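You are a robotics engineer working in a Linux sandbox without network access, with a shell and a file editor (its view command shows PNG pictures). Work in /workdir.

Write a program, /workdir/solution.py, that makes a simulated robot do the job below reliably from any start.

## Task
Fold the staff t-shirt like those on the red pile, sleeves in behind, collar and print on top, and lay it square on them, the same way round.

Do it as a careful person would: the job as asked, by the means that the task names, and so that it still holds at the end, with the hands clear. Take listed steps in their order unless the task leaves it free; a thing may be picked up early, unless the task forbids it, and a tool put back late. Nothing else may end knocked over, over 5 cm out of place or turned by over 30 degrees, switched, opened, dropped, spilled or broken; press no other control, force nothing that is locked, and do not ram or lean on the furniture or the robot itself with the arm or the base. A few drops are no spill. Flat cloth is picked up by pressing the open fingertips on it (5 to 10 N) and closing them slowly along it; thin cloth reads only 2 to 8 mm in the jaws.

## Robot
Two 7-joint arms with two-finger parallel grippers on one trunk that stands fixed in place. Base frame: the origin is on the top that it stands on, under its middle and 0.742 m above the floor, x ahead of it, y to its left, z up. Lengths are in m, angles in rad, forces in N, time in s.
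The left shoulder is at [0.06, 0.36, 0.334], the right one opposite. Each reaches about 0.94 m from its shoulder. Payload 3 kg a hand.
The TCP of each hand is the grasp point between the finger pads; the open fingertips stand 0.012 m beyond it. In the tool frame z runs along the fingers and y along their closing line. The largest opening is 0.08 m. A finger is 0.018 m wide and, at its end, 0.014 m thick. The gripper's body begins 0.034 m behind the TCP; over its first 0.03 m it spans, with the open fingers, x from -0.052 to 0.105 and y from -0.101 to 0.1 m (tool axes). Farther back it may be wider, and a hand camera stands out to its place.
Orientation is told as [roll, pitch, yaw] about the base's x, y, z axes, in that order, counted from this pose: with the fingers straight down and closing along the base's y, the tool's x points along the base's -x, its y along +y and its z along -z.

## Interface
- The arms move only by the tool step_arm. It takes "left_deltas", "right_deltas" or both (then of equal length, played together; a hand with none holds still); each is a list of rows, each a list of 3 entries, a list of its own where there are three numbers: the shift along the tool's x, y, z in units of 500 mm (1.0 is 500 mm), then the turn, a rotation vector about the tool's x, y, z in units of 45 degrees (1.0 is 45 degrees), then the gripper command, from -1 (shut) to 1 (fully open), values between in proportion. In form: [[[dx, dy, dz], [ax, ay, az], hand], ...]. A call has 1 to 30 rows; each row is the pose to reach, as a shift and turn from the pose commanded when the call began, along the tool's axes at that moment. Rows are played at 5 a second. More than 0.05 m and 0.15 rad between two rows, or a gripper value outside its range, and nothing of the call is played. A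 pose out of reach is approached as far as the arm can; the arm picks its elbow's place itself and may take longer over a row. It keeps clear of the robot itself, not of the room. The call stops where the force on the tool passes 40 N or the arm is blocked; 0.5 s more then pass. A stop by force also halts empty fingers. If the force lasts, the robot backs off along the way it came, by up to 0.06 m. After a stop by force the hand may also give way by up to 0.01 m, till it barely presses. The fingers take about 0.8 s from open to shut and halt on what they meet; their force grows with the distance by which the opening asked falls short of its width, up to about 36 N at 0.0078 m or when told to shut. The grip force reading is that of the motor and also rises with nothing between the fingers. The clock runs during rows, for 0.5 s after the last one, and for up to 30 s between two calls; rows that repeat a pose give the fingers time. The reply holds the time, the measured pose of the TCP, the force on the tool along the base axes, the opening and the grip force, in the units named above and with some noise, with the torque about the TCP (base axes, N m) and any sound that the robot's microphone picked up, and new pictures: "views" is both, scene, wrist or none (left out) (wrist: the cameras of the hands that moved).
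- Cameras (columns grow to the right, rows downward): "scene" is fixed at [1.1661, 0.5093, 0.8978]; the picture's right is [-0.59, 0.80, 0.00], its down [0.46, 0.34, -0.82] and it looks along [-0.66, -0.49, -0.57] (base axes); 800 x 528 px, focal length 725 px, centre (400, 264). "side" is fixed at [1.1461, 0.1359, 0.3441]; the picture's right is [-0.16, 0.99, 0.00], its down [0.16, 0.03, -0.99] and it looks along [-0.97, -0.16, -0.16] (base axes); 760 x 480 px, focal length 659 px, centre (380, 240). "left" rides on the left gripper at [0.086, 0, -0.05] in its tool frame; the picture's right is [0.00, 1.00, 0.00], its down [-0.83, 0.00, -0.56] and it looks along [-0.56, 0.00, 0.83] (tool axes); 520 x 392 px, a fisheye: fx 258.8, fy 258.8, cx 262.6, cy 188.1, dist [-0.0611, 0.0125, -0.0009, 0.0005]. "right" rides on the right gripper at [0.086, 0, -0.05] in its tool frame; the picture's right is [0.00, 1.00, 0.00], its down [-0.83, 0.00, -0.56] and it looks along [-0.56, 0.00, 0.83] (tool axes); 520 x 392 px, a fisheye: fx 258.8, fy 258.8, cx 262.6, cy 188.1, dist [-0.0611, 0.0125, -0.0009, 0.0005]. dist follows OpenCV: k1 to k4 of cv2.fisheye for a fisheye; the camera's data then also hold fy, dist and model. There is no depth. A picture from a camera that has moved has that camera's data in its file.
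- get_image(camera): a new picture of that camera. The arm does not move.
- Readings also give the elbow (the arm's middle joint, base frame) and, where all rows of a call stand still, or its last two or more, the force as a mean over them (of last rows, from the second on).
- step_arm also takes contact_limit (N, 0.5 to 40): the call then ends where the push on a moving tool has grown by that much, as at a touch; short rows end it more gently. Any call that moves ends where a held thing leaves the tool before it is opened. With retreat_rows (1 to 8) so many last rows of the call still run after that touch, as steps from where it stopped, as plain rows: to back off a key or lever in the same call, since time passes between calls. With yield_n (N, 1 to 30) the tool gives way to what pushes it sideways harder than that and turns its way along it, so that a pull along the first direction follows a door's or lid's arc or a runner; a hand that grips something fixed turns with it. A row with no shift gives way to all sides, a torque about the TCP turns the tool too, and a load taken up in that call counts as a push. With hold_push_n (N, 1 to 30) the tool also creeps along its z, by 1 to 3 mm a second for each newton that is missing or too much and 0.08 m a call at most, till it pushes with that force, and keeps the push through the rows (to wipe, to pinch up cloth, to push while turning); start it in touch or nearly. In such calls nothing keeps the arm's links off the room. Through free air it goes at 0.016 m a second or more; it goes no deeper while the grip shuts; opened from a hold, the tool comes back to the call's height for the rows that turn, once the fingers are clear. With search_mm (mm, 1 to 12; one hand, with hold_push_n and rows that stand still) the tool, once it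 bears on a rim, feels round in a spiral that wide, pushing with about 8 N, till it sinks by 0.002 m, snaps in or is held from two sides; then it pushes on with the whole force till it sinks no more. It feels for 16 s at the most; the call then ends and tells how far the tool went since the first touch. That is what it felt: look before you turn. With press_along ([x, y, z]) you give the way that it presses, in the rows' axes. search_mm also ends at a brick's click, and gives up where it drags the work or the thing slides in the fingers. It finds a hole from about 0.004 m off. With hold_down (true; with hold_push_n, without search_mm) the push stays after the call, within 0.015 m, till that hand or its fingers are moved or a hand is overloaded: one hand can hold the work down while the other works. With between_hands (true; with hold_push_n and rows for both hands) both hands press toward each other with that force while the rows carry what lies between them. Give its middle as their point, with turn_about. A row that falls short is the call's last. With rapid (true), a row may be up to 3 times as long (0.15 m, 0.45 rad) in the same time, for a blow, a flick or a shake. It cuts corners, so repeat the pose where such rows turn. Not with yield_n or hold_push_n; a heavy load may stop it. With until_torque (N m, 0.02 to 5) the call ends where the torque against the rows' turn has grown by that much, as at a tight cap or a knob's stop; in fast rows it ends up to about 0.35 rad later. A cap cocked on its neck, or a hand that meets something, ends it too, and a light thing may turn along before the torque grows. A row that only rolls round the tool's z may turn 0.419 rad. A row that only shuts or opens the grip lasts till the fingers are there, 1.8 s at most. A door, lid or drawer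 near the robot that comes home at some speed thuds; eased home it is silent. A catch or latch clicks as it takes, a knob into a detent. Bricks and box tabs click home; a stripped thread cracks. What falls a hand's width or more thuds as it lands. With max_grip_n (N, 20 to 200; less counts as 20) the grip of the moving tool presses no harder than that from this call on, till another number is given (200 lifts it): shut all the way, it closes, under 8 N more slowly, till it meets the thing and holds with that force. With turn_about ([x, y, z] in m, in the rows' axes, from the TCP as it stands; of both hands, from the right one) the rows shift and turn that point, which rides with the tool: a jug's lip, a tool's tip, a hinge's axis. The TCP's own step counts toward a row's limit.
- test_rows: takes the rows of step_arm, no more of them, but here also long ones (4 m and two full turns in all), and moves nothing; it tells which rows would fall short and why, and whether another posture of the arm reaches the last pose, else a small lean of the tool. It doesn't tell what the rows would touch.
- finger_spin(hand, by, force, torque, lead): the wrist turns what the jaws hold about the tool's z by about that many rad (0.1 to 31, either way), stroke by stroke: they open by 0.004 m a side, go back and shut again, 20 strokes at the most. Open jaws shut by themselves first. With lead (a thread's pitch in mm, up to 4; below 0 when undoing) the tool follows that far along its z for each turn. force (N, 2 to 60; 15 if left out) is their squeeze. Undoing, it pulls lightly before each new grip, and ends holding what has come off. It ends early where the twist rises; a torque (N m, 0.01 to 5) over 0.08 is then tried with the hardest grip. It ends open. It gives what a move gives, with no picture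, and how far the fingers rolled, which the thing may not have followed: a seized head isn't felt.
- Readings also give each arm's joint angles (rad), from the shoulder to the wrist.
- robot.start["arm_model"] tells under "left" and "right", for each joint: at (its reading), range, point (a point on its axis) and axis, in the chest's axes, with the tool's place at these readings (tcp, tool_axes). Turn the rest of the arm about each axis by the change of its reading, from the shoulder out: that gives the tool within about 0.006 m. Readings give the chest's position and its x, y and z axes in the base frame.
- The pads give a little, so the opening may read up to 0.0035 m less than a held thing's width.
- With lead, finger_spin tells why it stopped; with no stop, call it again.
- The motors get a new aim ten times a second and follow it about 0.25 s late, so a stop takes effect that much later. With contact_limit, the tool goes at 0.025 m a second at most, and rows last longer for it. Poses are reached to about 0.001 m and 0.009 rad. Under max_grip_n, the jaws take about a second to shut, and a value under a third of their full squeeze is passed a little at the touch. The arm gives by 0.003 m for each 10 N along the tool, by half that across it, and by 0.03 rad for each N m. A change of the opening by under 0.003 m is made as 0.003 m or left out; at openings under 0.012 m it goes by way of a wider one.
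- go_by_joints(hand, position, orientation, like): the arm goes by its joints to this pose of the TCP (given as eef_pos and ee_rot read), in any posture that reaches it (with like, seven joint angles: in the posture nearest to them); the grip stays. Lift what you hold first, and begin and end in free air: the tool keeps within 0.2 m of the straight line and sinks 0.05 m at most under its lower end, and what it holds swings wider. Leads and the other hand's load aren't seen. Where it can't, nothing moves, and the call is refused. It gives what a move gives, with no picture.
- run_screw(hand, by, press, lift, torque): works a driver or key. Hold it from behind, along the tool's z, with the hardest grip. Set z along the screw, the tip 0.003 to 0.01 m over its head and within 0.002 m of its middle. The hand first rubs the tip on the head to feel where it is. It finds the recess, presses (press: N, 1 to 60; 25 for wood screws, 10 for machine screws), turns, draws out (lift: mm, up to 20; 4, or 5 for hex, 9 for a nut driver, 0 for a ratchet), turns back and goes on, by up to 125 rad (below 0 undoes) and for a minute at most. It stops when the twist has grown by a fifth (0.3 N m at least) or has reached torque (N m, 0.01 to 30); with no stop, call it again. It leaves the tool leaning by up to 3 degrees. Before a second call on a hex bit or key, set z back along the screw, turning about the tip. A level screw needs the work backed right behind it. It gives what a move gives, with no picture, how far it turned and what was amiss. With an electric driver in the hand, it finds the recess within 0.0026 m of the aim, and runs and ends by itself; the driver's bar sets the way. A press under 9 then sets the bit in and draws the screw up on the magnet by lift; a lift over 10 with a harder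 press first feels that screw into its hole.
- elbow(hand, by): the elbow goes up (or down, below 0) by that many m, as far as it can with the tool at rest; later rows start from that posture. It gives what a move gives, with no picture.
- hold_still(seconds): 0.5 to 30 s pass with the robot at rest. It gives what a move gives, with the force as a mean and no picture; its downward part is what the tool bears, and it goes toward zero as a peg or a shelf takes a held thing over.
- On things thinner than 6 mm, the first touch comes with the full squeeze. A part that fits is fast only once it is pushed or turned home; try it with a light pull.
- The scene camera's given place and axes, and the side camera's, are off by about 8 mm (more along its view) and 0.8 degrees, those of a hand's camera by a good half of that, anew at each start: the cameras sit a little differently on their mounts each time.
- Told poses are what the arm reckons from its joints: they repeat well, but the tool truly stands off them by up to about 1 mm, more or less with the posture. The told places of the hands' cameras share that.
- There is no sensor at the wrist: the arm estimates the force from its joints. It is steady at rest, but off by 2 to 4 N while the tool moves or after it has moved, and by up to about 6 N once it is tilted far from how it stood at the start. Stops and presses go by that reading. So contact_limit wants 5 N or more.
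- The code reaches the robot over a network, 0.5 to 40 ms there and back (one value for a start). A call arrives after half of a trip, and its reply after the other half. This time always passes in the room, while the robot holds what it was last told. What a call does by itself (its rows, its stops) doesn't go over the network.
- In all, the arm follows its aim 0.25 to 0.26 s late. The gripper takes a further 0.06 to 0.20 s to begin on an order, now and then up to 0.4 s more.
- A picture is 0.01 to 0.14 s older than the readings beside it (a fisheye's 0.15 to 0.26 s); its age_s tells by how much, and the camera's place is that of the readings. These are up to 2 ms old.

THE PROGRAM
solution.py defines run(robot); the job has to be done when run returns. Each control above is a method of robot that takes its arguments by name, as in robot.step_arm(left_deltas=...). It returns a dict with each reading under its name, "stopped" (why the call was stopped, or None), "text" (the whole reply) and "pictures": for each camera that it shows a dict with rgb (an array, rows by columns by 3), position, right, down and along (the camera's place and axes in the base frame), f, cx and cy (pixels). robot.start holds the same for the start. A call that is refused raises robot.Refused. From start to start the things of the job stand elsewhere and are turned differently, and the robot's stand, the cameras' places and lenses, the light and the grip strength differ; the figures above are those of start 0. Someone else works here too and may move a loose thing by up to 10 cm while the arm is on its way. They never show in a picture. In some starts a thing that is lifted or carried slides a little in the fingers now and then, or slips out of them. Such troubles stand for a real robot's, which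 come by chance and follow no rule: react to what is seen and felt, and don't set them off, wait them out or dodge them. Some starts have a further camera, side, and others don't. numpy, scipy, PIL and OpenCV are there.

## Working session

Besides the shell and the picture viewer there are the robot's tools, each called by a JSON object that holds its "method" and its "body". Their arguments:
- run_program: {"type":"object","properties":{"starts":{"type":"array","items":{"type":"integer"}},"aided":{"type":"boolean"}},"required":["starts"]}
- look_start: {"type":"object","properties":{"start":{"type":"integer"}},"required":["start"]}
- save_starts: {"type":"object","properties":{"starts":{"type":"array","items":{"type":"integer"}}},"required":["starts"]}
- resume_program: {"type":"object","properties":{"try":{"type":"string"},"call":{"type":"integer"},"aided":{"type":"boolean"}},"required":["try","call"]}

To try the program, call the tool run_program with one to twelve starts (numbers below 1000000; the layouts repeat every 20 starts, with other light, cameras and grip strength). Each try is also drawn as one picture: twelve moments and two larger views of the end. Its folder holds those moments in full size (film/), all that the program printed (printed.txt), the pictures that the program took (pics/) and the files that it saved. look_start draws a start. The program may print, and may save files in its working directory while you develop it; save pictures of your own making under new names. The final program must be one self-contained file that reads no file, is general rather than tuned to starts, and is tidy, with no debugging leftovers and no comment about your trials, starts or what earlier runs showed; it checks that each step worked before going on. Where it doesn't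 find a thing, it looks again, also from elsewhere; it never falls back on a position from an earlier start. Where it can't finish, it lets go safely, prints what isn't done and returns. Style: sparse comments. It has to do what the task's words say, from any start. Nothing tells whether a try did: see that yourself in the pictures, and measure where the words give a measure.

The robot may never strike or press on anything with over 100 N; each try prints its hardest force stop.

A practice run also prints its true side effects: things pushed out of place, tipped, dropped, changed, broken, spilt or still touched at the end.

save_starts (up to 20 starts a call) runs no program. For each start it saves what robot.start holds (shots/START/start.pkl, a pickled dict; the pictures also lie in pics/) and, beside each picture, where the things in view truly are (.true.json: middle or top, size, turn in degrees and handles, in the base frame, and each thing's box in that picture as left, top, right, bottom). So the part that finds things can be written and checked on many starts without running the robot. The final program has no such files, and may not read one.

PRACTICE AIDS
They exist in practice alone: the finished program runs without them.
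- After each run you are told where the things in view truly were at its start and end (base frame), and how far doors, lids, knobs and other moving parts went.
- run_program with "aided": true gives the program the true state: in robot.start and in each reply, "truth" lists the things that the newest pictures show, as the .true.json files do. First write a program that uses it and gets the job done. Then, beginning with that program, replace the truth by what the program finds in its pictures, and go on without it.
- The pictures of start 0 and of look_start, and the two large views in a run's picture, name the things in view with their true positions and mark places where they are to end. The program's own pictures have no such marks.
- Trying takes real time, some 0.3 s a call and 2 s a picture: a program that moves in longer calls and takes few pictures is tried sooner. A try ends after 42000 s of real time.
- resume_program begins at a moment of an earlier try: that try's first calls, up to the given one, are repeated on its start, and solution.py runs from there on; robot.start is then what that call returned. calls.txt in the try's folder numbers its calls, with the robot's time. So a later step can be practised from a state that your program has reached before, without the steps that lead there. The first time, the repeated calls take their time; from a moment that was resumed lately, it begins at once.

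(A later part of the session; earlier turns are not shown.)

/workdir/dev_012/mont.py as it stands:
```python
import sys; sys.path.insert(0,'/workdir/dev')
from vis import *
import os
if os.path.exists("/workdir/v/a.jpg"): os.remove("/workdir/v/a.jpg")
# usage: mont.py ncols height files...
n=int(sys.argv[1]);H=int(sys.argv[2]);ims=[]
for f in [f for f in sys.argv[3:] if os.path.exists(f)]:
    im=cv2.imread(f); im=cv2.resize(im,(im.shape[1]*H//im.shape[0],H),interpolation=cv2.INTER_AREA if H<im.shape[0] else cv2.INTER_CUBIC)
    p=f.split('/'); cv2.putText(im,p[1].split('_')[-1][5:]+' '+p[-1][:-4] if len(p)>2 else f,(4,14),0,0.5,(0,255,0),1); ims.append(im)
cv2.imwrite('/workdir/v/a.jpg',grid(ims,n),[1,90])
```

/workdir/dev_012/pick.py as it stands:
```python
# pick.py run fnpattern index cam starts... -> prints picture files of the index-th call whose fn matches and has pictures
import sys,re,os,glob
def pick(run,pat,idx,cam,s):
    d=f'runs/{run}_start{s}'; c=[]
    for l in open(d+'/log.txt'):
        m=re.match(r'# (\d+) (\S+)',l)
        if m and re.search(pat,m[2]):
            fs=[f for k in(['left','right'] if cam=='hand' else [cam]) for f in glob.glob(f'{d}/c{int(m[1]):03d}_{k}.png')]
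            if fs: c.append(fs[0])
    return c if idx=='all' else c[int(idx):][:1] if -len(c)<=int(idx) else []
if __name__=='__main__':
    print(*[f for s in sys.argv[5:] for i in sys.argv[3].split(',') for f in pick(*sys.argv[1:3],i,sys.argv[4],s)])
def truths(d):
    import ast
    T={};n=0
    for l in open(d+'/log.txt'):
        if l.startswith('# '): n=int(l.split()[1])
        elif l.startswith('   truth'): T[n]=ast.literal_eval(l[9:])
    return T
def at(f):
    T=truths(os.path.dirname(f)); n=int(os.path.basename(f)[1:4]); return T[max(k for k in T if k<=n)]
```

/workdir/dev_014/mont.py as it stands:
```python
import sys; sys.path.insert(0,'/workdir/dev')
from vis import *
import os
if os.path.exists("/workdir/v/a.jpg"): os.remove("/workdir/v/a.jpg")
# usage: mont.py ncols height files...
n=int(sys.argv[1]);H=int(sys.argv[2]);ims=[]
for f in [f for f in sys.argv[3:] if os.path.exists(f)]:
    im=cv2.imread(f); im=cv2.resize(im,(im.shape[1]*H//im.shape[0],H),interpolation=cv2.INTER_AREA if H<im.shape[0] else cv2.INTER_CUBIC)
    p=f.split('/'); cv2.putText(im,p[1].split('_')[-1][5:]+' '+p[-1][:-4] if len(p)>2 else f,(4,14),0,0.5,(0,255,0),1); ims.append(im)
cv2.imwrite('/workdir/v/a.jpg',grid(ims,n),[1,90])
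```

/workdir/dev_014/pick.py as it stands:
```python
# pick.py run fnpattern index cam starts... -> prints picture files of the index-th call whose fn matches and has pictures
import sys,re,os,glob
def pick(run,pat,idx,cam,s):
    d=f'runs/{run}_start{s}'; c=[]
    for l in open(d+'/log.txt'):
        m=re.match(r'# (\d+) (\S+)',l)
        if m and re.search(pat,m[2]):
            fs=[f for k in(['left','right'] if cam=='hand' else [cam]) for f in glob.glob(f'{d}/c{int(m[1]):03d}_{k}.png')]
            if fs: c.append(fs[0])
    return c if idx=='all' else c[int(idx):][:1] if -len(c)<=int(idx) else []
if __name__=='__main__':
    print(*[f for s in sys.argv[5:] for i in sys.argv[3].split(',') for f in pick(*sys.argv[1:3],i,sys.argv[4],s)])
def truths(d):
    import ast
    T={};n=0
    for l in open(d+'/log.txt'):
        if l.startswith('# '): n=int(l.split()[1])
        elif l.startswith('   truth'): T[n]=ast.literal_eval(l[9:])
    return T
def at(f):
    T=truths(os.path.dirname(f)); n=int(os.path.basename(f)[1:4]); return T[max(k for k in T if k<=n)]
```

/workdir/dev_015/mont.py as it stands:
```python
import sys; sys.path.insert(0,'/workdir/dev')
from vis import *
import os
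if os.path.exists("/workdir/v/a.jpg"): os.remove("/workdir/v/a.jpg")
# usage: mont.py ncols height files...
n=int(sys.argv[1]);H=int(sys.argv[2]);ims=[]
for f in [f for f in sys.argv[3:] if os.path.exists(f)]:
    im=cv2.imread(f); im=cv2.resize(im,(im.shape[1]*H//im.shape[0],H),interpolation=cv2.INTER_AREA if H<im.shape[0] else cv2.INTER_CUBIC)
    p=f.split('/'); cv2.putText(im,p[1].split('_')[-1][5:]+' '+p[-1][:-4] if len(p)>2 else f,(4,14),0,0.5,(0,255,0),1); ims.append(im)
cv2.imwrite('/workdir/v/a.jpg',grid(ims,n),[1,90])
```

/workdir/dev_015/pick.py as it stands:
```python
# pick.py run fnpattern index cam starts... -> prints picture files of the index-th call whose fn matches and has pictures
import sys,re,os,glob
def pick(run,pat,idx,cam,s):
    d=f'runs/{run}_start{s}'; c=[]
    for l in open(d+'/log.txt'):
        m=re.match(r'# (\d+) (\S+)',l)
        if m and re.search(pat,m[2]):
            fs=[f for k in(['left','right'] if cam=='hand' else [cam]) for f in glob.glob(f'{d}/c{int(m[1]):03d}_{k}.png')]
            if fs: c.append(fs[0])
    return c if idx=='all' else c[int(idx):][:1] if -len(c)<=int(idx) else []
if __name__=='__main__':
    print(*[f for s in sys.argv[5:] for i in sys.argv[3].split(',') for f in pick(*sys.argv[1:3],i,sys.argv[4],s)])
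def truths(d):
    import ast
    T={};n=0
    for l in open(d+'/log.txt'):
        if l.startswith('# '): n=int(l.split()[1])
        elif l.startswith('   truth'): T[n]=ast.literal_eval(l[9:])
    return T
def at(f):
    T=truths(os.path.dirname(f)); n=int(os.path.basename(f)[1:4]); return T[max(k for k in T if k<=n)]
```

View /workdir/v/a.jpg

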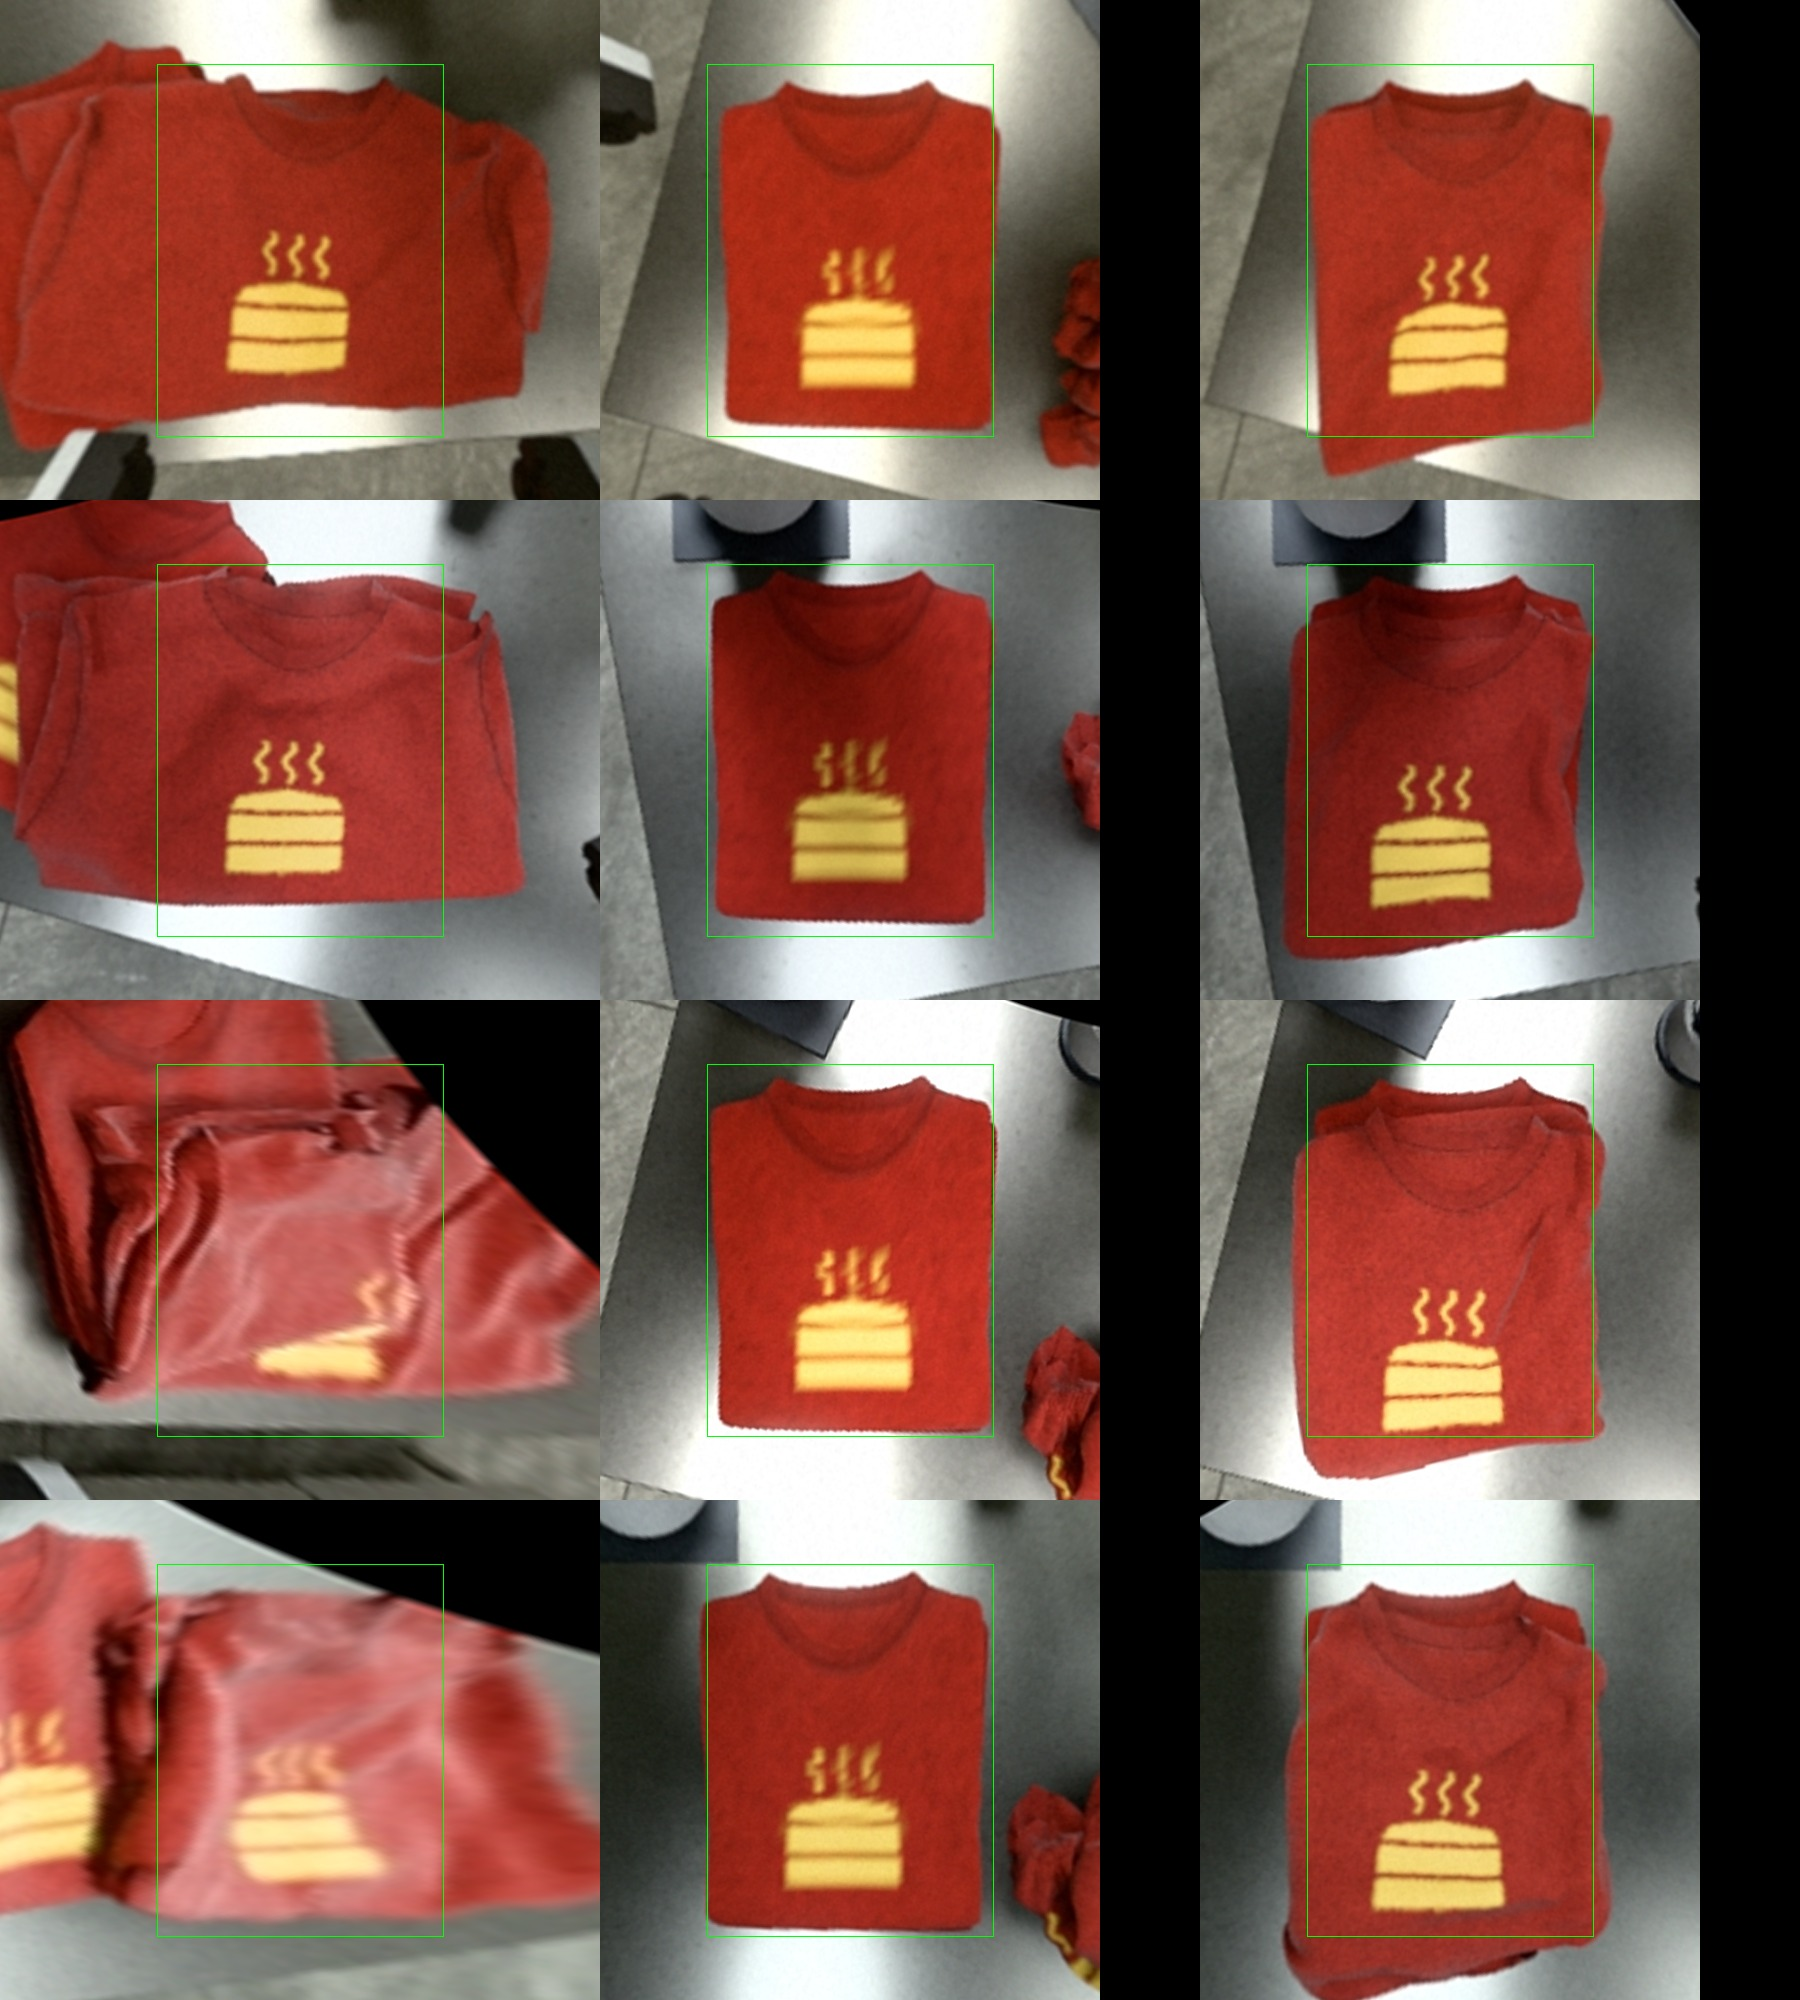

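```bash
cd /workdir && python3 dev/st.py 016 'halve|take_crease|lay_on' 3 4 15 | cut -c1-200; python3 dev/st.py 015 'halve|lay_on' 18 | cut -c1-200;
```

```text
== 3 3 {'d': 0.145, 's': 0.009, 'p': 0, 'o': 0.05, 'push': 11, 'n': 1, 'cs': 0, 'beta': 1.25, 'ro': 0.05}
26  l(12.4,18.7,68.4) r(12.3,-18.9,68.0) H0(16.8,-25.8,7.5) H1(19.4,16.1,6.8) S2(8.1,21.1,52.1) S3(9.9,-18.7,52.4) N(8.4,0.5,65.1)
27  l(1.6,18.7,66.5) r(1.7,-18.9,66.2) H0(5.2,-25.9,5.5) H1(5.8,20.2,4.6) S2(0.2,21.7,50.0) S3(0.8,-17.4,50.2) N(-2.3,0.5,63.6)
28  l(1.7,18.6,66.4) H0(2.9,-25.7,5.5) H1(3.6,20.2,4.5) S2(-0.0,21.7,50.0) S3(0.8,-17.5,50.2) N(-2.3,0.4,63.7)
29  r(1.7,-18.9,66.2) H0(2.6,-25.7,5.5) H1(3.3,20.2,4.5) S2(-0.0,21.7,50.0) S3(0.8,-17.5,50.2) N(-2.3,0.5,63.7)
30  l(37.5,18.7,29.8) r(37.5,-18.8,29.4) H0(1.3,-24.1,3.6) H1(2.9,19.0,-0.4) S2(35.0,22.1,13.4) S3(35.7,-18.1,13.6) N(33.5,0.6,27.6)
31  l(5.9,18.9,1.9) r(5.9,-19.0,6.4) H0(1.2,-24.2,3.6) H1(1.5,18.9,0.7) S2(12.3,20.0,0.0) S3(19.3,-17.8,3.9) N(2.2,0.9,3.2)
32  l(5.9,18.8,2.2) r(6.0,-18.9,6.4) H0(1.2,-24.2,3.6) H1(2.1,17.3,1.0) S2(12.1,18.9,0.2) S3(19.4,-17.9,3.9) N(1.9,0.7,2.1)
35  r(6.0,14.2,3.2) H0(1.2,-24.1,3.5) H1(1.4,18.1,0.5) S2(12.2,19.3,0.1) S3(19.4,-17.9,3.9) N(1.8,0.6,2.0)
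36  l(29.7,13.5,3.2) H0(1.2,-24.1,3.5) H1(1.4,18.1,0.5) S2(12.2,19.3,0.1) S3(19.4,-17.9,3.9) N(1.8,0.6,2.0)
37  l(29.2,13.5,1.3) r(6.1,14.2,1.2) H0(1.2,-24.1,3.5) H1(1.7,18.0,0.9) S2(12.2,19.3,0.0) S3(19.4,-17.9,3.9) N(1.8,0.6,2.0)
38  l(29.1,13.5,1.3) r(6.1,14.1,1.2) H0(1.4,-23.8,3.5) H1(2.9,16.2,1.6) S2(12.2,18.5,-0.2) S3(19.6,-17.1,3.9) N(1.7,2.3,1.6)
39  l(28.8,6.6,15.0) r(5.8,7.1,14.8) H0(1.4,-23.8,3.5) H1(1.5,8.0,14.8) S2(12.3,7.9,5.8) S3(19.6,-17.1,3.9) N(1.5,1.8,2.7)
40  l(11.9,28.0,33.4) r(-9.1,18.4,33.2) H0(-2.9,-2.1,3.5) H1(-13.3,17.6,33.3) S2(-3.5,21.7,24.0) S3(10.4,12.9,4.2) N(-11.2,14.2,19.9)
41  l(15.4,16.2,57.3) r(-7.5,16.4,57.3) H0(-4.0,23.6,13.9) H1(-11.5,17.8,56.1) S2(-1.3,18.9,37.0) S3(0.1,14.0,9.1) N(-11.2,16.5,43.9)
42  l(15.3,7.2,55.3) r(-7.6,7.4,55.2) H0(-3.6,15.1,12.2) H1(-11.9,8.7,54.0) S2(-1.5,9.1,34.9) S3(0.7,4.9,7.2) N(-11.5,7.0,41.7)
43  l(14.8,-14.8,33.4) r(-8.0,-14.6,33.3) H0(-4.4,4.1,5.0) H1(-12.3,-12.4,32.6) S2(-2.3,-13.5,13.6) S3(-0.3,2.0,3.6) N(-12.6,-15.5,20.2)
44  l(15.2,12.8,6.3) r(-7.7,13.0,6.2) H0(-4.2,5.1,3.5) H1(-11.2,12.5,3.5) S2(-2.0,-5.2,5.0) S3(-0.2,2.0,3.5) N(-12.5,0.7,3.9)
45  l(15.2,12.9,6.3) r(-7.7,13.0,6.2) H0(-4.2,5.1,3.5) H1(-11.9,11.9,3.5) S2(-2.0,-5.3,5.1) S3(-0.2,2.0,3.5) N(-12.5,0.4,3.9)
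46  l(19.4,17.0,10.1) r(-7.0,15.7,12.7) H0(-4.2,5.1,3.5) H1(-11.9,11.9,3.5) S2(-2.0,-5.3,5.1) S3(-0.2,2.0,3.5) N(-12.5,0.4,3.9)
49  H0(-4.2,5.1,3.5) H1(-11.9,11.9,3.5) S2(-2.0,-5.3,5.1) S3(-0.2,2.0,3.5) N(-12.5,0.4,3.9)
== 4 4 {'d': 0.145, 's': 0.009, 'p': 0, 'o': 0.05, 'push': 8, 'n': 3, 'cs': 0, 'beta': 1.25, 'ro': 0.05}
26  l(11.7,18.7,68.2) r(12.1,-18.8,68.4) H0(12.7,-26.1,11.2) H1(22.3,6.5,9.9) S2(9.0,20.8,51.7) S3(10.7,-20.3,54.5) N(8.6,1.3,63.1)
27  l(1.2,18.7,66.2) r(1.5,-18.8,66.4) H0(8.7,-27.6,9.8) H1(11.8,16.4,6.5) S2(0.6,23.2,49.8) S3(1.1,-19.8,52.3) N(-2.2,1.3,61.3)
28  l(37.3,18.8,30.0) r(37.5,-18.8,29.9) H0(5.0,-26.6,3.8) H1(8.6,14.9,0.7) S2(36.8,22.9,13.5) S3(36.2,-20.1,16.0) N(33.5,1.5,25.5)
29  l(6.1,18.8,1.6) r(5.9,-18.8,6.7) H0(5.0,-26.6,3.8) H1(7.7,14.5,0.0) S2(17.2,23.9,-0.2) S3(18.8,-20.4,4.8) N(2.1,1.1,1.3)
30  l(6.1,18.8,1.6) r(5.9,-18.8,6.6) H0(5.0,-26.6,3.8) H1(7.6,14.0,0.3) S2(17.3,24.0,-0.2) S3(18.9,-20.3,4.8) N(1.8,0.8,0.1)
32  r(8.2,14.5,3.5) H0(5.0,-26.6,3.8) H1(7.6,14.0,0.3) S2(17.4,24.0,-0.2) S3(18.9,-20.3,4.8) N(1.8,0.8,0.1)
33  l(30.9,12.9,3.2) H0(5.0,-26.6,3.8) H1(7.6,14.0,0.3) S2(17.4,24.0,-0.2) S3(18.9,-20.3,4.8) N(1.8,0.8,0.1)
34  l(30.4,12.9,1.6) r(8.0,14.5,1.6) H0(5.0,-26.6,3.8) H1(7.4,14.0,-0.1) S2(17.4,24.0,-0.2) S3(18.9,-20.3,4.8) N(1.8,0.8,0.1)
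35  l(30.4,12.8,1.6) r(8.0,14.5,1.6) H0(4.8,-26.2,3.8) H1(7.0,14.7,-0.2) S2(17.9,24.1,-0.2) S3(19.1,-19.1,4.7) N(1.7,2.8,0.1)
36  l(29.8,6.0,15.3) r(7.4,7.5,15.2) H0(4.8,-26.2,3.8) H1(6.4,7.6,12.4) S2(14.3,14.7,-0.2) S3(19.1,-19.1,4.7) N(1.1,2.3,3.0)
37  l(18.8,12.6,33.4) r(-1.8,21.6,33.3) H0(-12.5,0.2,3.8) H1(-2.8,22.0,30.4) S2(4.3,22.2,14.5) S3(3.9,0.8,4.3) N(-7.6,21.8,19.7)
38  l(15.6,16.3,57.4) r(-7.0,16.0,57.2) H0(-2.8,18.9,10.4) H1(-7.6,16.1,54.2) S2(-1.5,20.2,38.8) S3(-2.2,14.2,8.3) N(-11.4,17.5,43.9)
39  l(15.6,7.2,55.3) r(-7.0,6.9,55.1) H0(-2.9,10.6,8.4) H1(-7.6,7.0,52.2) S2(-1.6,11.2,36.7) S3(-2.4,5.3,6.3) N(-11.8,7.7,41.6)
40  l(15.4,-14.7,33.3) r(-7.1,-14.9,33.0) H0(-2.5,4.7,5.5) H1(-7.7,-14.8,30.0) S2(-1.5,-11.5,14.4) S3(-2.4,4.2,4.3) N(-11.9,-14.9,19.3)
41  l(15.4,13.1,6.4) r(-7.0,13.0,6.2) H0(-2.8,5.0,4.3) H1(-9.0,12.4,4.2) S2(-2.2,-3.4,4.5) S3(-2.3,4.2,3.7) N(-13.5,0.8,3.8)
42  l(15.4,13.1,6.4) r(-7.0,13.0,6.1) H0(-2.7,4.9,4.3) H1(-8.8,12.1,4.3) S2(-2.2,-3.4,4.5) S3(-2.3,4.2,3.7) N(-13.6,0.5,3.8)
43  l(18.4,17.4,11.0) r(-3.7,13.8,12.3) H0(-2.7,4.9,4.3) H1(-8.9,12.2,4.2) S2(-2.2,-3.4,4.5) S3(-2.3,4.2,3.7) N(-13.6,0.5,3.8)
45  H0(-2.7,4.9,4.3) H1(-8.9,12.2,4.2) S2(-2.2,-3.4,4.5) S3(-2.3,4.2,3.7) N(-13.6,0.5,3.8)
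== 15 15 {'d': 0.145, 's': 0.009, 'p': 0.3, 'o': 0.05, 'push': 8, 'n': 3, 'cs': 0.004, 'beta': 1.25, 'ro': 0.05}
28  l(12.0,18.6,68.6) r(12.0,-19.0,68.5) H0(15.5,-26.2,9.6) H1(14.9,20.9,7.8) S2(11.4,20.8,52.2) S3(10.3,-18.1,55.1) N(8.5,2.1,60.3)
29  l(1.4,18.7,66.6) r(1.5,-18.9,66.5) H0(4.4,-26.8,7.3) H1(5.9,20.4,5.2) S2(-0.8,20.9,50.2) S3(-0.9,-18.4,53.0) N(-3.8,2.1,59.2)
30  r(1.5,-18.9,66.5) H0(2.8,-26.7,7.2) H1(4.0,20.6,5.2) S2(-1.0,21.2,50.3) S3(-1.0,-18.4,53.0) N(-3.8,2.1,59.2)
31  l(37.5,18.6,30.0) r(37.5,-18.9,30.0) H0(2.8,-26.5,3.3) H1(5.4,17.4,-0.7) S2(33.2,20.7,14.8) S3(35.0,-18.3,16.9) N(33.4,2.0,22.4)
32  l(6.2,18.7,1.9) r(6.2,-18.7,6.6) H0(2.8,-26.5,3.3) H1(4.2,17.0,-0.7) S2(14.1,22.5,-0.7) S3(15.1,-18.2,3.6) N(4.0,1.8,2.3)
33  l(6.1,18.8,2.0) r(6.0,-18.8,6.6) H0(2.8,-26.5,3.2) H1(3.0,15.2,-0.7) S2(14.0,22.4,-0.7) S3(15.1,-18.2,3.6) N(4.1,1.4,1.9)
36  r(5.7,14.4,3.4) H0(2.8,-26.5,3.3) H1(2.8,15.6,-0.7) S2(14.0,22.4,-0.7) S3(15.1,-18.2,3.6) N(4.1,1.4,1.9)
37  l(28.5,14.1,3.3) H0(2.8,-26.5,3.3) H1(2.8,15.6,-0.7) S2(14.0,22.4,-0.7) S3(15.1,-18.2,3.6) N(4.1,1.4,1.9)
38  l(27.9,14.2,1.0) r(5.9,14.5,1.6) H0(2.8,-26.5,3.3) H1(2.8,15.6,-0.7) S2(14.0,22.4,-0.7) S3(15.1,-18.2,3.6) N(4.1,1.4,1.9)
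39  l(27.9,14.1,1.0) r(6.1,14.5,1.0) H0(2.9,-26.1,3.3) H1(3.3,15.8,-0.7) S2(14.3,22.1,-0.7) S3(15.7,-17.4,3.6) N(3.7,2.7,2.2)
40  l(27.6,7.1,14.7) r(5.9,7.5,14.8) H0(2.9,-26.1,3.3) H1(3.2,8.6,12.8) S2(14.4,14.0,-0.4) S3(15.7,-17.4,3.6) N(3.7,2.6,3.0)
41  l(24.4,10.0,33.1) r(2.4,14.8,33.3) H0(-4.2,-7.4,3.3) H1(0.1,16.5,31.5) S2(10.6,15.6,14.4) S3(10.6,-1.2,3.7) N(-1.6,12.8,20.0)
42  l(15.7,16.2,57.1) r(-6.9,16.4,57.3) H0(-5.3,20.8,11.7) H1(-9.5,17.5,55.4) S2(1.2,19.7,38.4) S3(0.1,12.1,8.9) N(-10.7,16.0,43.8)
43  r(-6.9,16.4,57.3) H0(-5.5,20.9,11.7) H1(-9.5,17.5,55.4) S2(1.1,19.8,38.5) S3(0.1,12.6,8.8) N(-10.7,16.0,43.8)
44  l(15.7,7.3,55.1) r(-7.0,7.5,55.2) H0(-5.0,12.9,9.8) H1(-9.6,8.6,53.4) S2(1.2,10.4,36.4) S3(0.7,4.8,6.8) N(-10.6,7.3,41.8)
45  l(15.5,-14.7,33.1) r(-7.1,-14.7,33.3) H0(-5.4,4.0,3.4) H1(-9.8,-13.5,31.7) S2(0.7,-12.6,14.4) S3(-0.2,2.8,3.2) N(-11.6,-15.3,20.2)
46  l(15.6,12.9,6.1) r(-7.1,12.9,6.3) H0(-5.4,4.0,3.3) H1(-9.8,12.9,4.4) S2(0.9,-1.9,4.1) S3(-0.2,2.8,3.2) N(-11.8,0.5,3.6)
47  l(15.6,12.9,6.1) r(-7.0,12.9,6.3) H0(-5.4,4.0,3.3) H1(-9.8,12.7,3.2) S2(0.9,-1.9,4.1) S3(-0.2,2.8,3.2) N(-11.8,0.4,3.6)
48  l(18.8,15.5,11.8) r(-6.1,16.6,12.3) H0(-5.4,4.0,3.3) H1(-9.8,12.7,3.2) S2(0.9,-1.9,4.1) S3(-0.2,2.8,3.2) N(-11.8,0.4,3.6)
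51  H0(-5.4,4.0,3.3) H1(-9.8,12.7,3.2) S2(0.9,-1.9,4.1) S3(-0.2,2.8,3.2) N(-11.8,0.4,3.6)
== 18 18 {'d': 0.125, 'p': 0.4, 'o': 0.04, 'beta': 1.25, 'ro': 0.05}
26  l(12.3,16.8,69.2) r(12.0,-16.5,69.1) H0(24.4,-16.7,8.8) H1(10.7,19.8,8.6) S2(11.8,22.8,51.4) S3(10.0,-17.4,51.3) N(7.8,0.6,64.5)
27 (0, -0.02) l(12.2,14.9,69.1) r(12.0,-14.6,69.2) H0(22.3,-14.8,8.4) H1(11.6,19.1,8.6) S2(11.7,20.9,51.4) S3(9.6,-14.6,51.3) N(7.8,0.7,60.4)
28 (0, -0.01) l(12.2,15.8,69.1) r(12.1,-15.5,69.2) H0(22.8,-15.9,8.5) H1(12.1,19.8,8.5) S2(11.7,21.7,51.3) S3(9.7,-16.1,51.5) N(7.8,0.5,62.3)
29 (0, 0) l(12.3,16.8,69.1) r(12.0,-16.5,69.1) H0(22.2,-18.1,8.3) H1(12.3,20.5,8.5) S2(12.0,22.5,51.2) S3(10.3,-17.0,51.2) N(7.8,0.6,64.4)
30 (0, 0.01) l(12.2,17.8,69.0) r(12.1,-17.5,69.2) H0(21.2,-17.1,8.3) H1(13.2,21.0,8.5) S2(12.1,23.5,51.1) S3(10.4,-19.4,51.3) N(7.7,0.7,66.6)
31 (0, 0, 0.44) l(12.2,16.7,69.1) r(12.1,-16.6,69.1) H0(21.9,-14.8,8.2) H1(13.1,21.1,8.5) S2(13.9,22.5,51.4) S3(10.2,-18.0,51.3) N(6.8,0.6,66.3)
32 (0, 0, -0.44) l(12.2,16.7,69.1) r(12.1,-16.5,69.1) H0(20.8,-17.7,8.2) H1(12.1,21.2,8.5) S2(9.6,22.0,51.2) S3(9.6,-17.3,51.2) N(8.7,0.9,65.0)
33 (0.45, 0) l(12.2,16.9,69.1) r(12.0,-16.5,69.1) H0(21.9,-18.3,7.8) H1(11.3,20.6,7.7) S2(6.2,21.2,51.5) S3(8.7,-16.9,51.1) N(7.2,0.6,64.9)
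34  l(1.6,16.8,67.1) r(1.4,-16.5,67.1) H0(14.2,-19.8,6.0) H1(5.7,22.0,5.9) S2(-2.9,21.8,49.2) S3(-2.6,-15.3,49.0) N(-3.7,0.6,63.0)
35  l(37.6,16.7,30.6) r(37.6,-16.5,30.7) H0(5.1,-16.3,1.2) H1(4.0,23.3,-0.4) S2(38.6,23.2,12.8) S3(34.1,-17.6,13.5) N(33.7,0.6,24.9)
36  l(5.2,16.6,1.8) r(5.2,-16.5,6.5) H0(5.0,-16.6,1.2) H1(3.5,23.7,-0.4) S2(19.8,23.1,0.5) S3(20.9,-15.6,2.4) N(0.7,0.0,-0.5)
37  l(5.2,16.6,1.6) r(5.2,-16.5,6.4) H0(4.9,-16.6,0.7) H1(3.5,23.7,-0.4) S2(19.8,23.1,0.5) S3(21.0,-15.6,2.3) N(0.4,0.2,-0.4)
45  l(21.5,30.6,33.1) r(-3.5,33.8,33.2) H0(-6.1,29.0,1.5) H1(-5.2,34.1,23.6) S2(10.3,36.2,23.4) S3(10.5,26.2,1.0) N(-8.5,34.2,19.3)
46  l(14.7,16.6,57.2) r(-10.5,16.3,57.2) H0(-13.5,19.1,17.3) H1(-12.5,17.3,47.7) S2(2.8,20.4,47.1) S3(-3.6,17.4,9.0) N(-16.2,16.8,43.5)
47  l(14.7,7.7,55.2) r(-10.4,7.2,55.2) H0(-13.4,8.8,15.2) H1(-12.6,8.3,45.7) S2(2.9,11.0,44.9) S3(-3.6,7.1,7.0) N(-16.1,7.5,41.4)
48  l(14.7,-10.9,33.4) r(-10.2,-14.7,33.2) H0(-12.4,-3.1,3.4) H1(-12.3,-14.0,23.6) S2(2.8,-10.2,22.9) S3(-2.9,2.8,4.3) N(-15.8,-16.2,19.5)
49  l(14.7,13.1,6.3) r(-10.3,12.9,6.3) H0(-12.5,-3.3,3.4) H1(-12.8,5.3,3.4) S2(2.0,6.0,3.9) S3(-2.9,3.1,4.1) N(-16.3,0.2,3.4)
50  l(14.8,13.1,6.3) r(-10.4,13.0,6.2) H0(-12.5,-3.4,3.4) H1(-12.8,5.3,3.4) S2(2.1,5.7,3.8) S3(-2.9,3.1,4.1) N(-16.4,-0.1,3.4)
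51  l(14.7,16.4,12.4) r(-9.1,14.6,12.9) H0(-12.5,-3.4,3.4) H1(-12.8,5.3,3.4) S2(2.0,5.8,3.8) S3(-2.9,3.1,4.1) N(-16.4,-0.1,3.4)
53  H0(-12.5,-3.4,3.4) H1(-12.8,5.3,3.4) S2(2.0,5.8,3.8) S3(-2.9,3.1,4.1) N(-16.4,-0.1,3.4)
```

```bash
cd /workdir && python3 dev/mont.py 5 300 $(for s in 3 4 15; do python3 dev/pick.py 016 'take_crease$' 0 scene $s; python3 dev/pick.py 016 'lay_on_pile$' all scene $s; done) $(for s in 3 4 15; do python3 dev/pick.py 016 'halve$' all scene $s;python3 dev/pick.py 016 'halve$' 0 right $s; python3 dev/pick.py 016 'halve$' 0 left $s; done)
```

```text
(no output)
```

View /workdir/v/a.jpg

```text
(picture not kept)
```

```bash
cd /workdir && python3 dev/hem.py 015 | cut -c1-190; python3 dev/st.py 015 halve 0 1 2 4 17 | grep -v '^.. (0, -0\|0.44' | cut -c1-170
```

```text
== 0 0 {'d': 0.125, 'p': 0.4, 'o': 0.05, 'beta': 1.25, 'ro': 0.05}
  hang H0(5,-22,8) H1(9,17,10) S2(2,8,56) S3(-2,-15,50) N(-3,2,62) hand ['(2,16,68)', '(1,-16,68)']
  half H0(2,-21) H1(8,12) S2(13,5) S3(20,-18) N(8,1) crease] 0.284 [0.294, 0.294, 0.284] 0.1979
  end  H0(22,16) H1(24,-12) S2(-0,3) S3(-7,6) N(-3,-1) corners (-12,-11) (27,-14) (23,16) (-8,16) top 0.092 open 0.29
== 1 1 {'d': 0.145, 'p': 0.4, 'o': 0.05, 'beta': 1.25, 'ro': 0.05}
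  hang H0(5,-15,5) H1(-6,17,16) S2(0,14,57) S3(-3,-20,51) N(-3,1,65) hand ['(2,18,66)']
  half H0(4,-14) H1(9,16) S2(11,12) S3(18,-20) N(2,0) crease] 0.295 [0.325, 0.308, 0.296] 0.2173
  end  H0(14,3) H1(13,-6) S2(-1,6) S3(-2,3) N(-13,-2) corners (-16,-11) (28,-11) (19,12) (-8,15) top 0.089 open 0.3
== 2 2 {'d': 0.125, 'p': 0, 'o': 0.05, 'beta': 1.25, 'ro': 0.05}
  hang H0(12,-14,7) H1(6,22,7) S2(1,15,50) S3(-1,-16,50) N(-1,-0,61) hand ['(2,16,68)', '(1,-16,68)']
  half H0(8,-11) H1(4,22) S2(17,17) S3(23,-15) N(3,-1) crease] 0.328 [0.304, 0.319, 0.328] 0.2529
  end  H0(6,6) H1(9,-9) S2(-1,-5) S3(-2,3) N(-15,0) corners (-14,14) (-14,-15) (19,-14) (18,12) top 0.117 open 0.29
== 3 3 {'d': 0.125, 'p': 0, 'o': 0.04, 'beta': 1.25, 'ro': 0.05}
  hang H0(6,-19,4) H1(5,15,8) S2(3,6,55) S3(-2,-18,48) N(-3,2,64) hand ['(2,16,67)']
  half H0(5,-18) H1(6,12) S2(14,5) S3(21,-19) N(1,1) crease] 0.295 [0.299, 0.308, 0.297] 0.2204
  end  H0(12,3) H1(12,-13) S2(1,-9) S3(7,5) N(-2,-2) corners (-9,-4) (3,-16) (27,-14) (9,6) top 0.225 open 0.17
== 4 4 {'d': 0.125, 'p': 0, 'o': 0.05, 'beta': 1.25, 'ro': 0.05}
  hang H0(11,-14,7) H1(8,20,6) S2(0,20,49) S3(-0,-18,50) N(-0,1,61) hand ['(1,16,68)', '(2,-16,68)']
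  half H0(10,-15) H1(7,17) S2(19,21) S3(23,-18) N(4,-0) crease] 0.324 [0.351, 0.325, 0.325] 0.2669
  end  H0(-8,3) H1(-8,11) S2(5,7) S3(2,0) N(-12,-0) corners (-11,13) (-11,-15) (20,-9) (17,13) top 0.099 open 0.27
== 7 7 {'d': 0.145, 'p': 0, 'o': 0.04, 'beta': 1.25, 'ro': 0.05}
  hang H0(4,-22,6) H1(3,20,5) S2(4,24,51) S3(7,-20,50) N(-2,-1,60) hand ['(2,18,67)', '(1,-18,67)']
  half H0(1,-23) H1(4,20) S2(13,24) S3(21,-21) N(3,-1) crease] 0.333 [0.361, 0.337, 0.333] 0.2606
  end  H0(-10,-2) H1(-12,8) S2(-2,-3) S3(4,0) N(-12,-1) corners (-15,14) (-14,-12) (18,-15) (18,14) top 0.084 open 0.3
== 10 10 {'d': 0.145, 'p': 0, 'o': 0.05, 'beta': 1.25, 'ro': 0.05}
  hang H0(10,-23,7) H1(8,23,6) S2(1,19,51) S3(1,-18,51) N(-1,0,59) hand ['(2,18,67)', '(1,-18,67)']
  half H0(6,-23) H1(5,22) S2(18,21) S3(21,-18) N(3,-0) crease] 0.337 [0.326, 0.337, 0.338] 0.2664
  end  H0(-5,3) H1(-11,6) S2(-3,-3) S3(0,2) N(-14,-1) corners (-14,-12) (17,-14) (17,13) (-14,13) top 0.087 open 0.29
== 11 11 {'d': 0.145, 'p': 0, 'o': 0.05, 'beta': 1.25, 'ro': 0.05}
  hang H0(9,-21,7) H1(6,14,10) S2(6,9,59) S3(0,-17,52) N(-2,4,64) hand ['(1,18,67)', '(1,-18,66)']
  half H0(5,-20) H1(10,11) S2(12,9) S3(18,-16) N(7,3) crease] 0.31 [0.281, 0.306, 0.311] 0.2091
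  end  H0(12,11) H1(21,-5) S2(-7,3) S3(-1,14) N(2,-1) corners (-6,-11) (24,-11) (19,12) (-9,16) top 0.103 open 0.25
== 15 15 {'d': 0.125, 'p': 0.4, 'o': 0.05, 'beta': 1.25, 'ro': 0.05}
  hang H0(9,-17,5) H1(-0,13,8) S2(2,9,55) S3(-3,-18,50) N(-3,2,63) hand ['(1,16,67)']
  half H0(7,-17) H1(4,8) S2(15,8) S3(21,-19) N(6,1) crease] 0.2975 [0.266, 0.298, 0.297] 0.2091
  end  H0(9,13) H1(12,-6) S2(-2,-1) S3(4,10) N(-0,-2) corners (-8,13) (-6,-11) (22,-12) (17,15) top 0.091 open 0.22
== 17 17 {'d': 0.145, 'p': 0.4, 'o': 0.05, 'beta': 1.25, 'ro': 0.05}
  hang H0(11,-24,7) H1(3,20,5) S2(-1,23,51) S3(-0,-20,51) N(-4,1,59) hand ['(2,18,66)', '(2,-18,66)']
  half H0(5,-24) H1(0,21) S2(16,23) S3(19,-20) N(4,-0) crease] 0.322 [0.322, 0.327, 0.323] 0.255
  end  H0(6,5) H1(13,-9) S2(-0,-3) S3(2,3) N(-12,-1) corners (-10,-16) (23,-14) (18,13) (-12,13) top 0.099 open 0.29
== 18 18 {'d': 0.125, 'p': 0.4, 'o': 0.04, 'beta': 1.25, 'ro': 0.05}
  hang H0(14,-20,6) H1(6,22,6) S2(-3,22,49) S3(-3,-15,49) N(-4,1,63) hand ['(2,17,67)', '(1,-17,67)']
  half H0(5,-17) H1(4,24) S2(20,23) S3(21,-16) N(0,0) crease] 0.333 [0.316, 0.327, 0.333] 0.2397
  end  H0(-13,-3) H1(-13,5) S2(2,6) S3(-3,3) N(-16,-0) corners (-15,13) (-14,-16) (18,-12) (17,13) top 0.083 open 0.29
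== 0 0 {'d': 0.125, 'p': 0.4, 'o': 0.05, 'beta': 1.25, 'ro': 0.05}
28  l(12.1,16.0,69.6) r(12.0,-15.9,69.5) H0(15.0,-21.6,10.2) H1(16.1,14.4,10.7) S2(12.1,8.0,57.9) S3(10.4,-15.3,52.3) N(9.1,2.9,63.4)
31 (0, 0) l(12.1,16.0,69.6) r(12.0,-16.0,69.6) H0(15.1,-22.0,10.2) H1(17.9,15.6,10.9) S2(12.6,7.7,58.0) S3(10.7,-14.8,52.3) N(9.1,2.9,63.5)
32 (0, 0.01) l(12.2,16.9,69.6) r(12.0,-16.9,69.6) H0(16.2,-20.8,10.1) H1(18.8,15.2,11.6) S2(13.3,7.8,59.2) S3(10.7,-15.8,52.3) N(9.0,2.5,64.0)
35 (0.45, 0) l(12.2,16.0,69.6) r(12.0,-15.9,69.6) H0(14.1,-21.7,9.7) H1(17.3,15.5,11.1) S2(11.8,7.7,58.3) S3(9.4,-15.4,52.2) N(8.1,2.5,63.4)
36  l(1.5,16.1,67.6) r(1.4,-15.9,67.6) H0(5.4,-21.5,7.6) H1(9.2,17.2,9.6) S2(1.5,7.8,56.3) S3(-2.2,-15.3,50.4) N(-2.7,2.5,61.7)
37  l(37.5,16.1,31.0) r(37.4,-16.0,31.0) H0(2.0,-21.5,4.1) H1(8.9,14.4,0.0) S2(37.5,7.6,19.8) S3(32.4,-15.9,14.8) N(34.7,2.4,24.5)
38  l(5.2,16.0,2.4) r(5.2,-16.0,7.0) H0(2.0,-21.5,4.2) H1(8.1,13.8,-0.1) S2(12.9,6.0,2.0) S3(20.3,-18.0,4.9) N(8.0,1.9,4.0)
39  l(5.0,16.0,2.5) r(5.2,-16.0,7.0) H0(2.0,-21.5,4.2) H1(8.2,11.9,-0.1) S2(13.2,5.1,1.9) S3(20.3,-18.0,4.8) N(8.0,1.2,4.4)
== 1 1 {'d': 0.145, 'p': 0.4, 'o': 0.05, 'beta': 1.25, 'ro': 0.05}
27  l(12.2,17.8,68.4) r(11.9,-17.9,68.5) H0(15.9,-15.3,7.7) H1(6.3,18.2,18.1) S2(11.7,14.0,58.8) S3(10.4,-18.4,52.3) N(7.9,1.0,66.8)
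30 (0, 0) l(12.1,17.8,68.4) r(12.0,-17.8,68.5) H0(15.9,-15.4,7.6) H1(6.1,17.6,18.0) S2(11.7,14.0,58.7) S3(10.5,-18.0,52.3) N(7.9,1.0,66.6)
31 (0, 0.01) l(12.1,18.8,68.4) r(11.9,-18.8,68.4) H0(16.2,-15.0,7.7) H1(6.0,17.1,18.3) S2(12.5,13.7,59.4) S3(10.5,-19.1,52.2) N(8.0,0.7,66.9)
34 (0.45, 0) l(12.2,17.9,68.5) r(12.0,-17.9,68.4) H0(14.4,-14.7,7.2) H1(4.0,16.5,18.0) S2(10.7,13.7,59.0) S3(6.3,-19.6,53.2) N(7.4,0.7,67.4)
35  l(1.6,17.8,66.5) r(1.4,-17.9,66.4) H0(6.4,-14.7,5.3) H1(-5.5,15.4,15.9) S2(0.4,13.6,57.0) S3(-3.2,-20.0,51.0) N(-3.2,0.7,65.2)
36  l(1.5,17.8,66.5) H0(4.8,-14.8,5.2) H1(-6.3,16.6,15.9) S2(0.3,13.6,57.0) S3(-3.4,-19.8,51.0) N(-3.2,0.7,65.2)
37  l(37.5,17.8,29.8) r(37.5,-17.9,30.0) H0(3.8,-13.7,3.5) H1(11.1,17.7,0.3) S2(37.2,13.2,20.3) S3(34.1,-19.3,14.2) N(33.4,0.6,27.5)
38  l(6.1,17.8,2.1) r(6.1,-17.8,6.7) H0(3.8,-13.7,3.5) H1(9.2,17.7,-0.5) S2(11.3,13.3,2.5) S3(18.0,-19.7,3.9) N(2.0,0.5,2.5)
39  l(6.0,17.7,2.4) r(6.2,-17.8,6.7) H0(3.8,-13.7,3.5) H1(9.0,16.3,-0.4) S2(11.2,12.1,2.6) S3(18.0,-19.7,4.0) N(1.7,0.1,-0.1)
== 2 2 {'d': 0.125, 'p': 0, 'o': 0.05, 'beta': 1.25, 'ro': 0.05}
27  l(12.2,16.1,69.5) r(12.1,-16.2,69.6) H0(23.8,-19.0,9.6) H1(10.4,20.4,9.1) S2(12.8,14.2,52.0) S3(9.8,-14.7,52.3) N(10.1,-0.4,62.7)
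30 (0, 0) l(12.2,16.2,69.5) r(12.1,-16.2,69.6) H0(21.9,-16.7,9.2) H1(14.8,21.9,9.0) S2(12.0,15.2,51.9) S3(9.2,-14.4,52.3) N(10.2,-0.3,62.6)
31 (0, 0.01) l(12.1,17.2,69.6) r(12.1,-17.2,69.6) H0(21.6,-17.4,9.1) H1(15.9,21.8,9.0) S2(11.8,16.1,51.9) S3(9.4,-15.2,52.2) N(9.3,-0.4,65.3)
34 (0.45, 0) l(12.2,16.3,69.6) r(12.1,-16.2,69.6) H0(19.8,-13.0,8.5) H1(13.6,21.6,8.1) S2(8.3,16.5,52.0) S3(8.6,-16.5,51.8) N(8.5,-0.6,63.4)
35  l(1.6,16.2,67.6) r(1.5,-16.2,67.6) H0(12.3,-13.7,7.1) H1(6.4,22.3,6.9) S2(1.3,15.3,49.8) S3(-1.1,-16.5,50.0) N(-0.8,-0.5,60.6)
36  l(37.6,16.1,31.0) r(37.6,-16.1,31.1) H0(8.5,-11.5,4.0) H1(5.5,21.5,1.1) S2(35.3,14.9,13.7) S3(33.0,-15.7,14.5) N(35.3,-0.4,23.9)
37  l(5.2,16.1,2.2) r(5.2,-16.1,7.0) H0(8.4,-11.4,4.2) H1(4.1,21.4,0.9) S2(17.3,16.8,0.4) S3(23.1,-15.3,4.6) N(3.1,-1.4,1.4)
38  l(5.3,16.1,2.2) r(5.2,-16.1,7.0) H0(8.5,-11.5,4.0) H1(4.2,21.6,0.9) S2(17.3,16.8,0.4) S3(23.1,-15.3,4.6) N(2.9,-1.5,0.6)
== 4 4 {'d': 0.125, 'p': 0, 'o': 0.05, 'beta': 1.25, 'ro': 0.05}
27  l(12.1,16.1,69.5) r(12.1,-16.0,69.3) H0(18.5,-22.1,9.0) H1(17.4,15.1,7.9) S2(10.7,20.2,51.3) S3(10.1,-16.0,51.9) N(10.4,0.6,62.6)
30 (0, 0) l(12.1,16.1,69.5) r(12.1,-16.0,69.4) H0(20.8,-14.4,9.1) H1(16.5,19.2,7.9) S2(10.4,19.8,51.3) S3(10.0,-17.3,52.0) N(10.3,0.6,62.8)
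31 (0, 0.01) l(12.1,17.1,69.5) r(12.0,-17.0,69.4) H0(20.9,-15.7,9.1) H1(17.5,18.9,7.9) S2(10.8,20.8,51.2) S3(10.0,-17.9,51.9) N(9.5,0.7,65.4)
34 (0.45, 0) l(12.1,16.1,69.6) r(12.1,-16.0,69.4) H0(20.2,-16.1,8.1) H1(14.2,19.4,7.1) S2(7.4,19.4,51.5) S3(9.5,-18.3,51.0) N(8.3,0.5,63.3)
35  l(1.5,16.1,67.6) r(1.5,-16.1,67.5) H0(10.8,-14.4,7.2) H1(8.0,19.5,6.0) S2(0.2,19.8,49.1) S3(-0.1,-18.1,49.8) N(-0.4,0.6,60.7)
36  l(37.6,16.2,31.0) r(37.6,-16.1,30.9) H0(9.6,-14.9,3.8) H1(7.8,17.6,0.7) S2(37.2,20.8,12.9) S3(32.4,-17.0,14.7) N(35.3,0.8,24.2)
37  l(5.3,16.1,2.1) r(5.3,-16.0,6.8) H0(9.5,-14.8,3.8) H1(6.5,17.0,-0.1) S2(19.3,21.3,0.3) S3(22.5,-17.9,4.5) N(4.2,0.1,1.0)
38  l(5.3,16.1,2.1) r(5.3,-16.0,6.8) H0(9.5,-14.8,3.8) H1(6.7,16.8,0.0) S2(19.4,21.4,0.3) S3(22.5,-17.9,4.5) N(4.1,-0.3,1.3)
== 17 17 {'d': 0.145, 'p': 0.4, 'o': 0.05, 'beta': 1.25, 'ro': 0.05}
29  l(12.3,17.7,68.3) r(12.1,-17.8,68.1) H0(21.4,-23.7,9.3) H1(10.7,19.2,7.5) S2(13.8,24.2,53.0) S3(9.5,-18.8,53.4) N(8.1,0.6,60.4)
32 (0, 0) l(12.2,17.7,68.2) r(12.1,-17.7,68.1) H0(19.2,-23.7,9.1) H1(11.5,19.7,7.4) S2(13.6,24.4,53.0) S3(9.6,-18.8,53.4) N(8.1,0.6,60.4)
33 (0, 0.01) l(12.2,18.7,68.2) r(12.1,-18.7,68.1) H0(19.2,-23.8,9.1) H1(12.9,20.4,7.4) S2(13.7,25.3,53.0) S3(9.7,-19.7,53.5) N(7.4,0.6,62.9)
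36 (0.45, 0) l(12.3,17.7,68.3) r(12.1,-17.7,68.1) H0(18.8,-24.0,8.6) H1(10.0,19.2,6.8) S2(9.5,23.9,53.1) S3(9.4,-20.7,53.6) N(6.6,0.3,61.4)
37  l(1.6,17.7,66.3) r(1.6,-17.7,66.2) H0(10.8,-23.7,6.6) H1(2.8,20.2,4.7) S2(-0.7,23.4,50.8) S3(-0.3,-20.2,50.9) N(-4.2,0.5,59.3)
38  l(37.6,17.9,29.6) r(37.6,-17.8,29.6) H0(5.4,-24.0,3.6) H1(0.7,20.2,0.3) S2(38.1,22.1,13.7) S3(34.1,-19.4,15.6) N(33.8,0.6,21.7)
39  l(6.2,17.7,1.7) r(6.2,-17.8,6.4) H0(4.7,-23.7,3.3) H1(0.4,20.3,0.4) S2(16.2,22.6,0.3) S3(19.1,-19.9,3.6) N(4.3,-0.0,0.3)
40  l(6.2,17.7,1.7) r(6.2,-17.8,6.4) H0(4.7,-23.7,3.3) H1(0.4,20.6,0.1) S2(16.4,22.6,0.3) S3(19.1,-19.9,3.6) N(4.3,-0.0,0.1)
```

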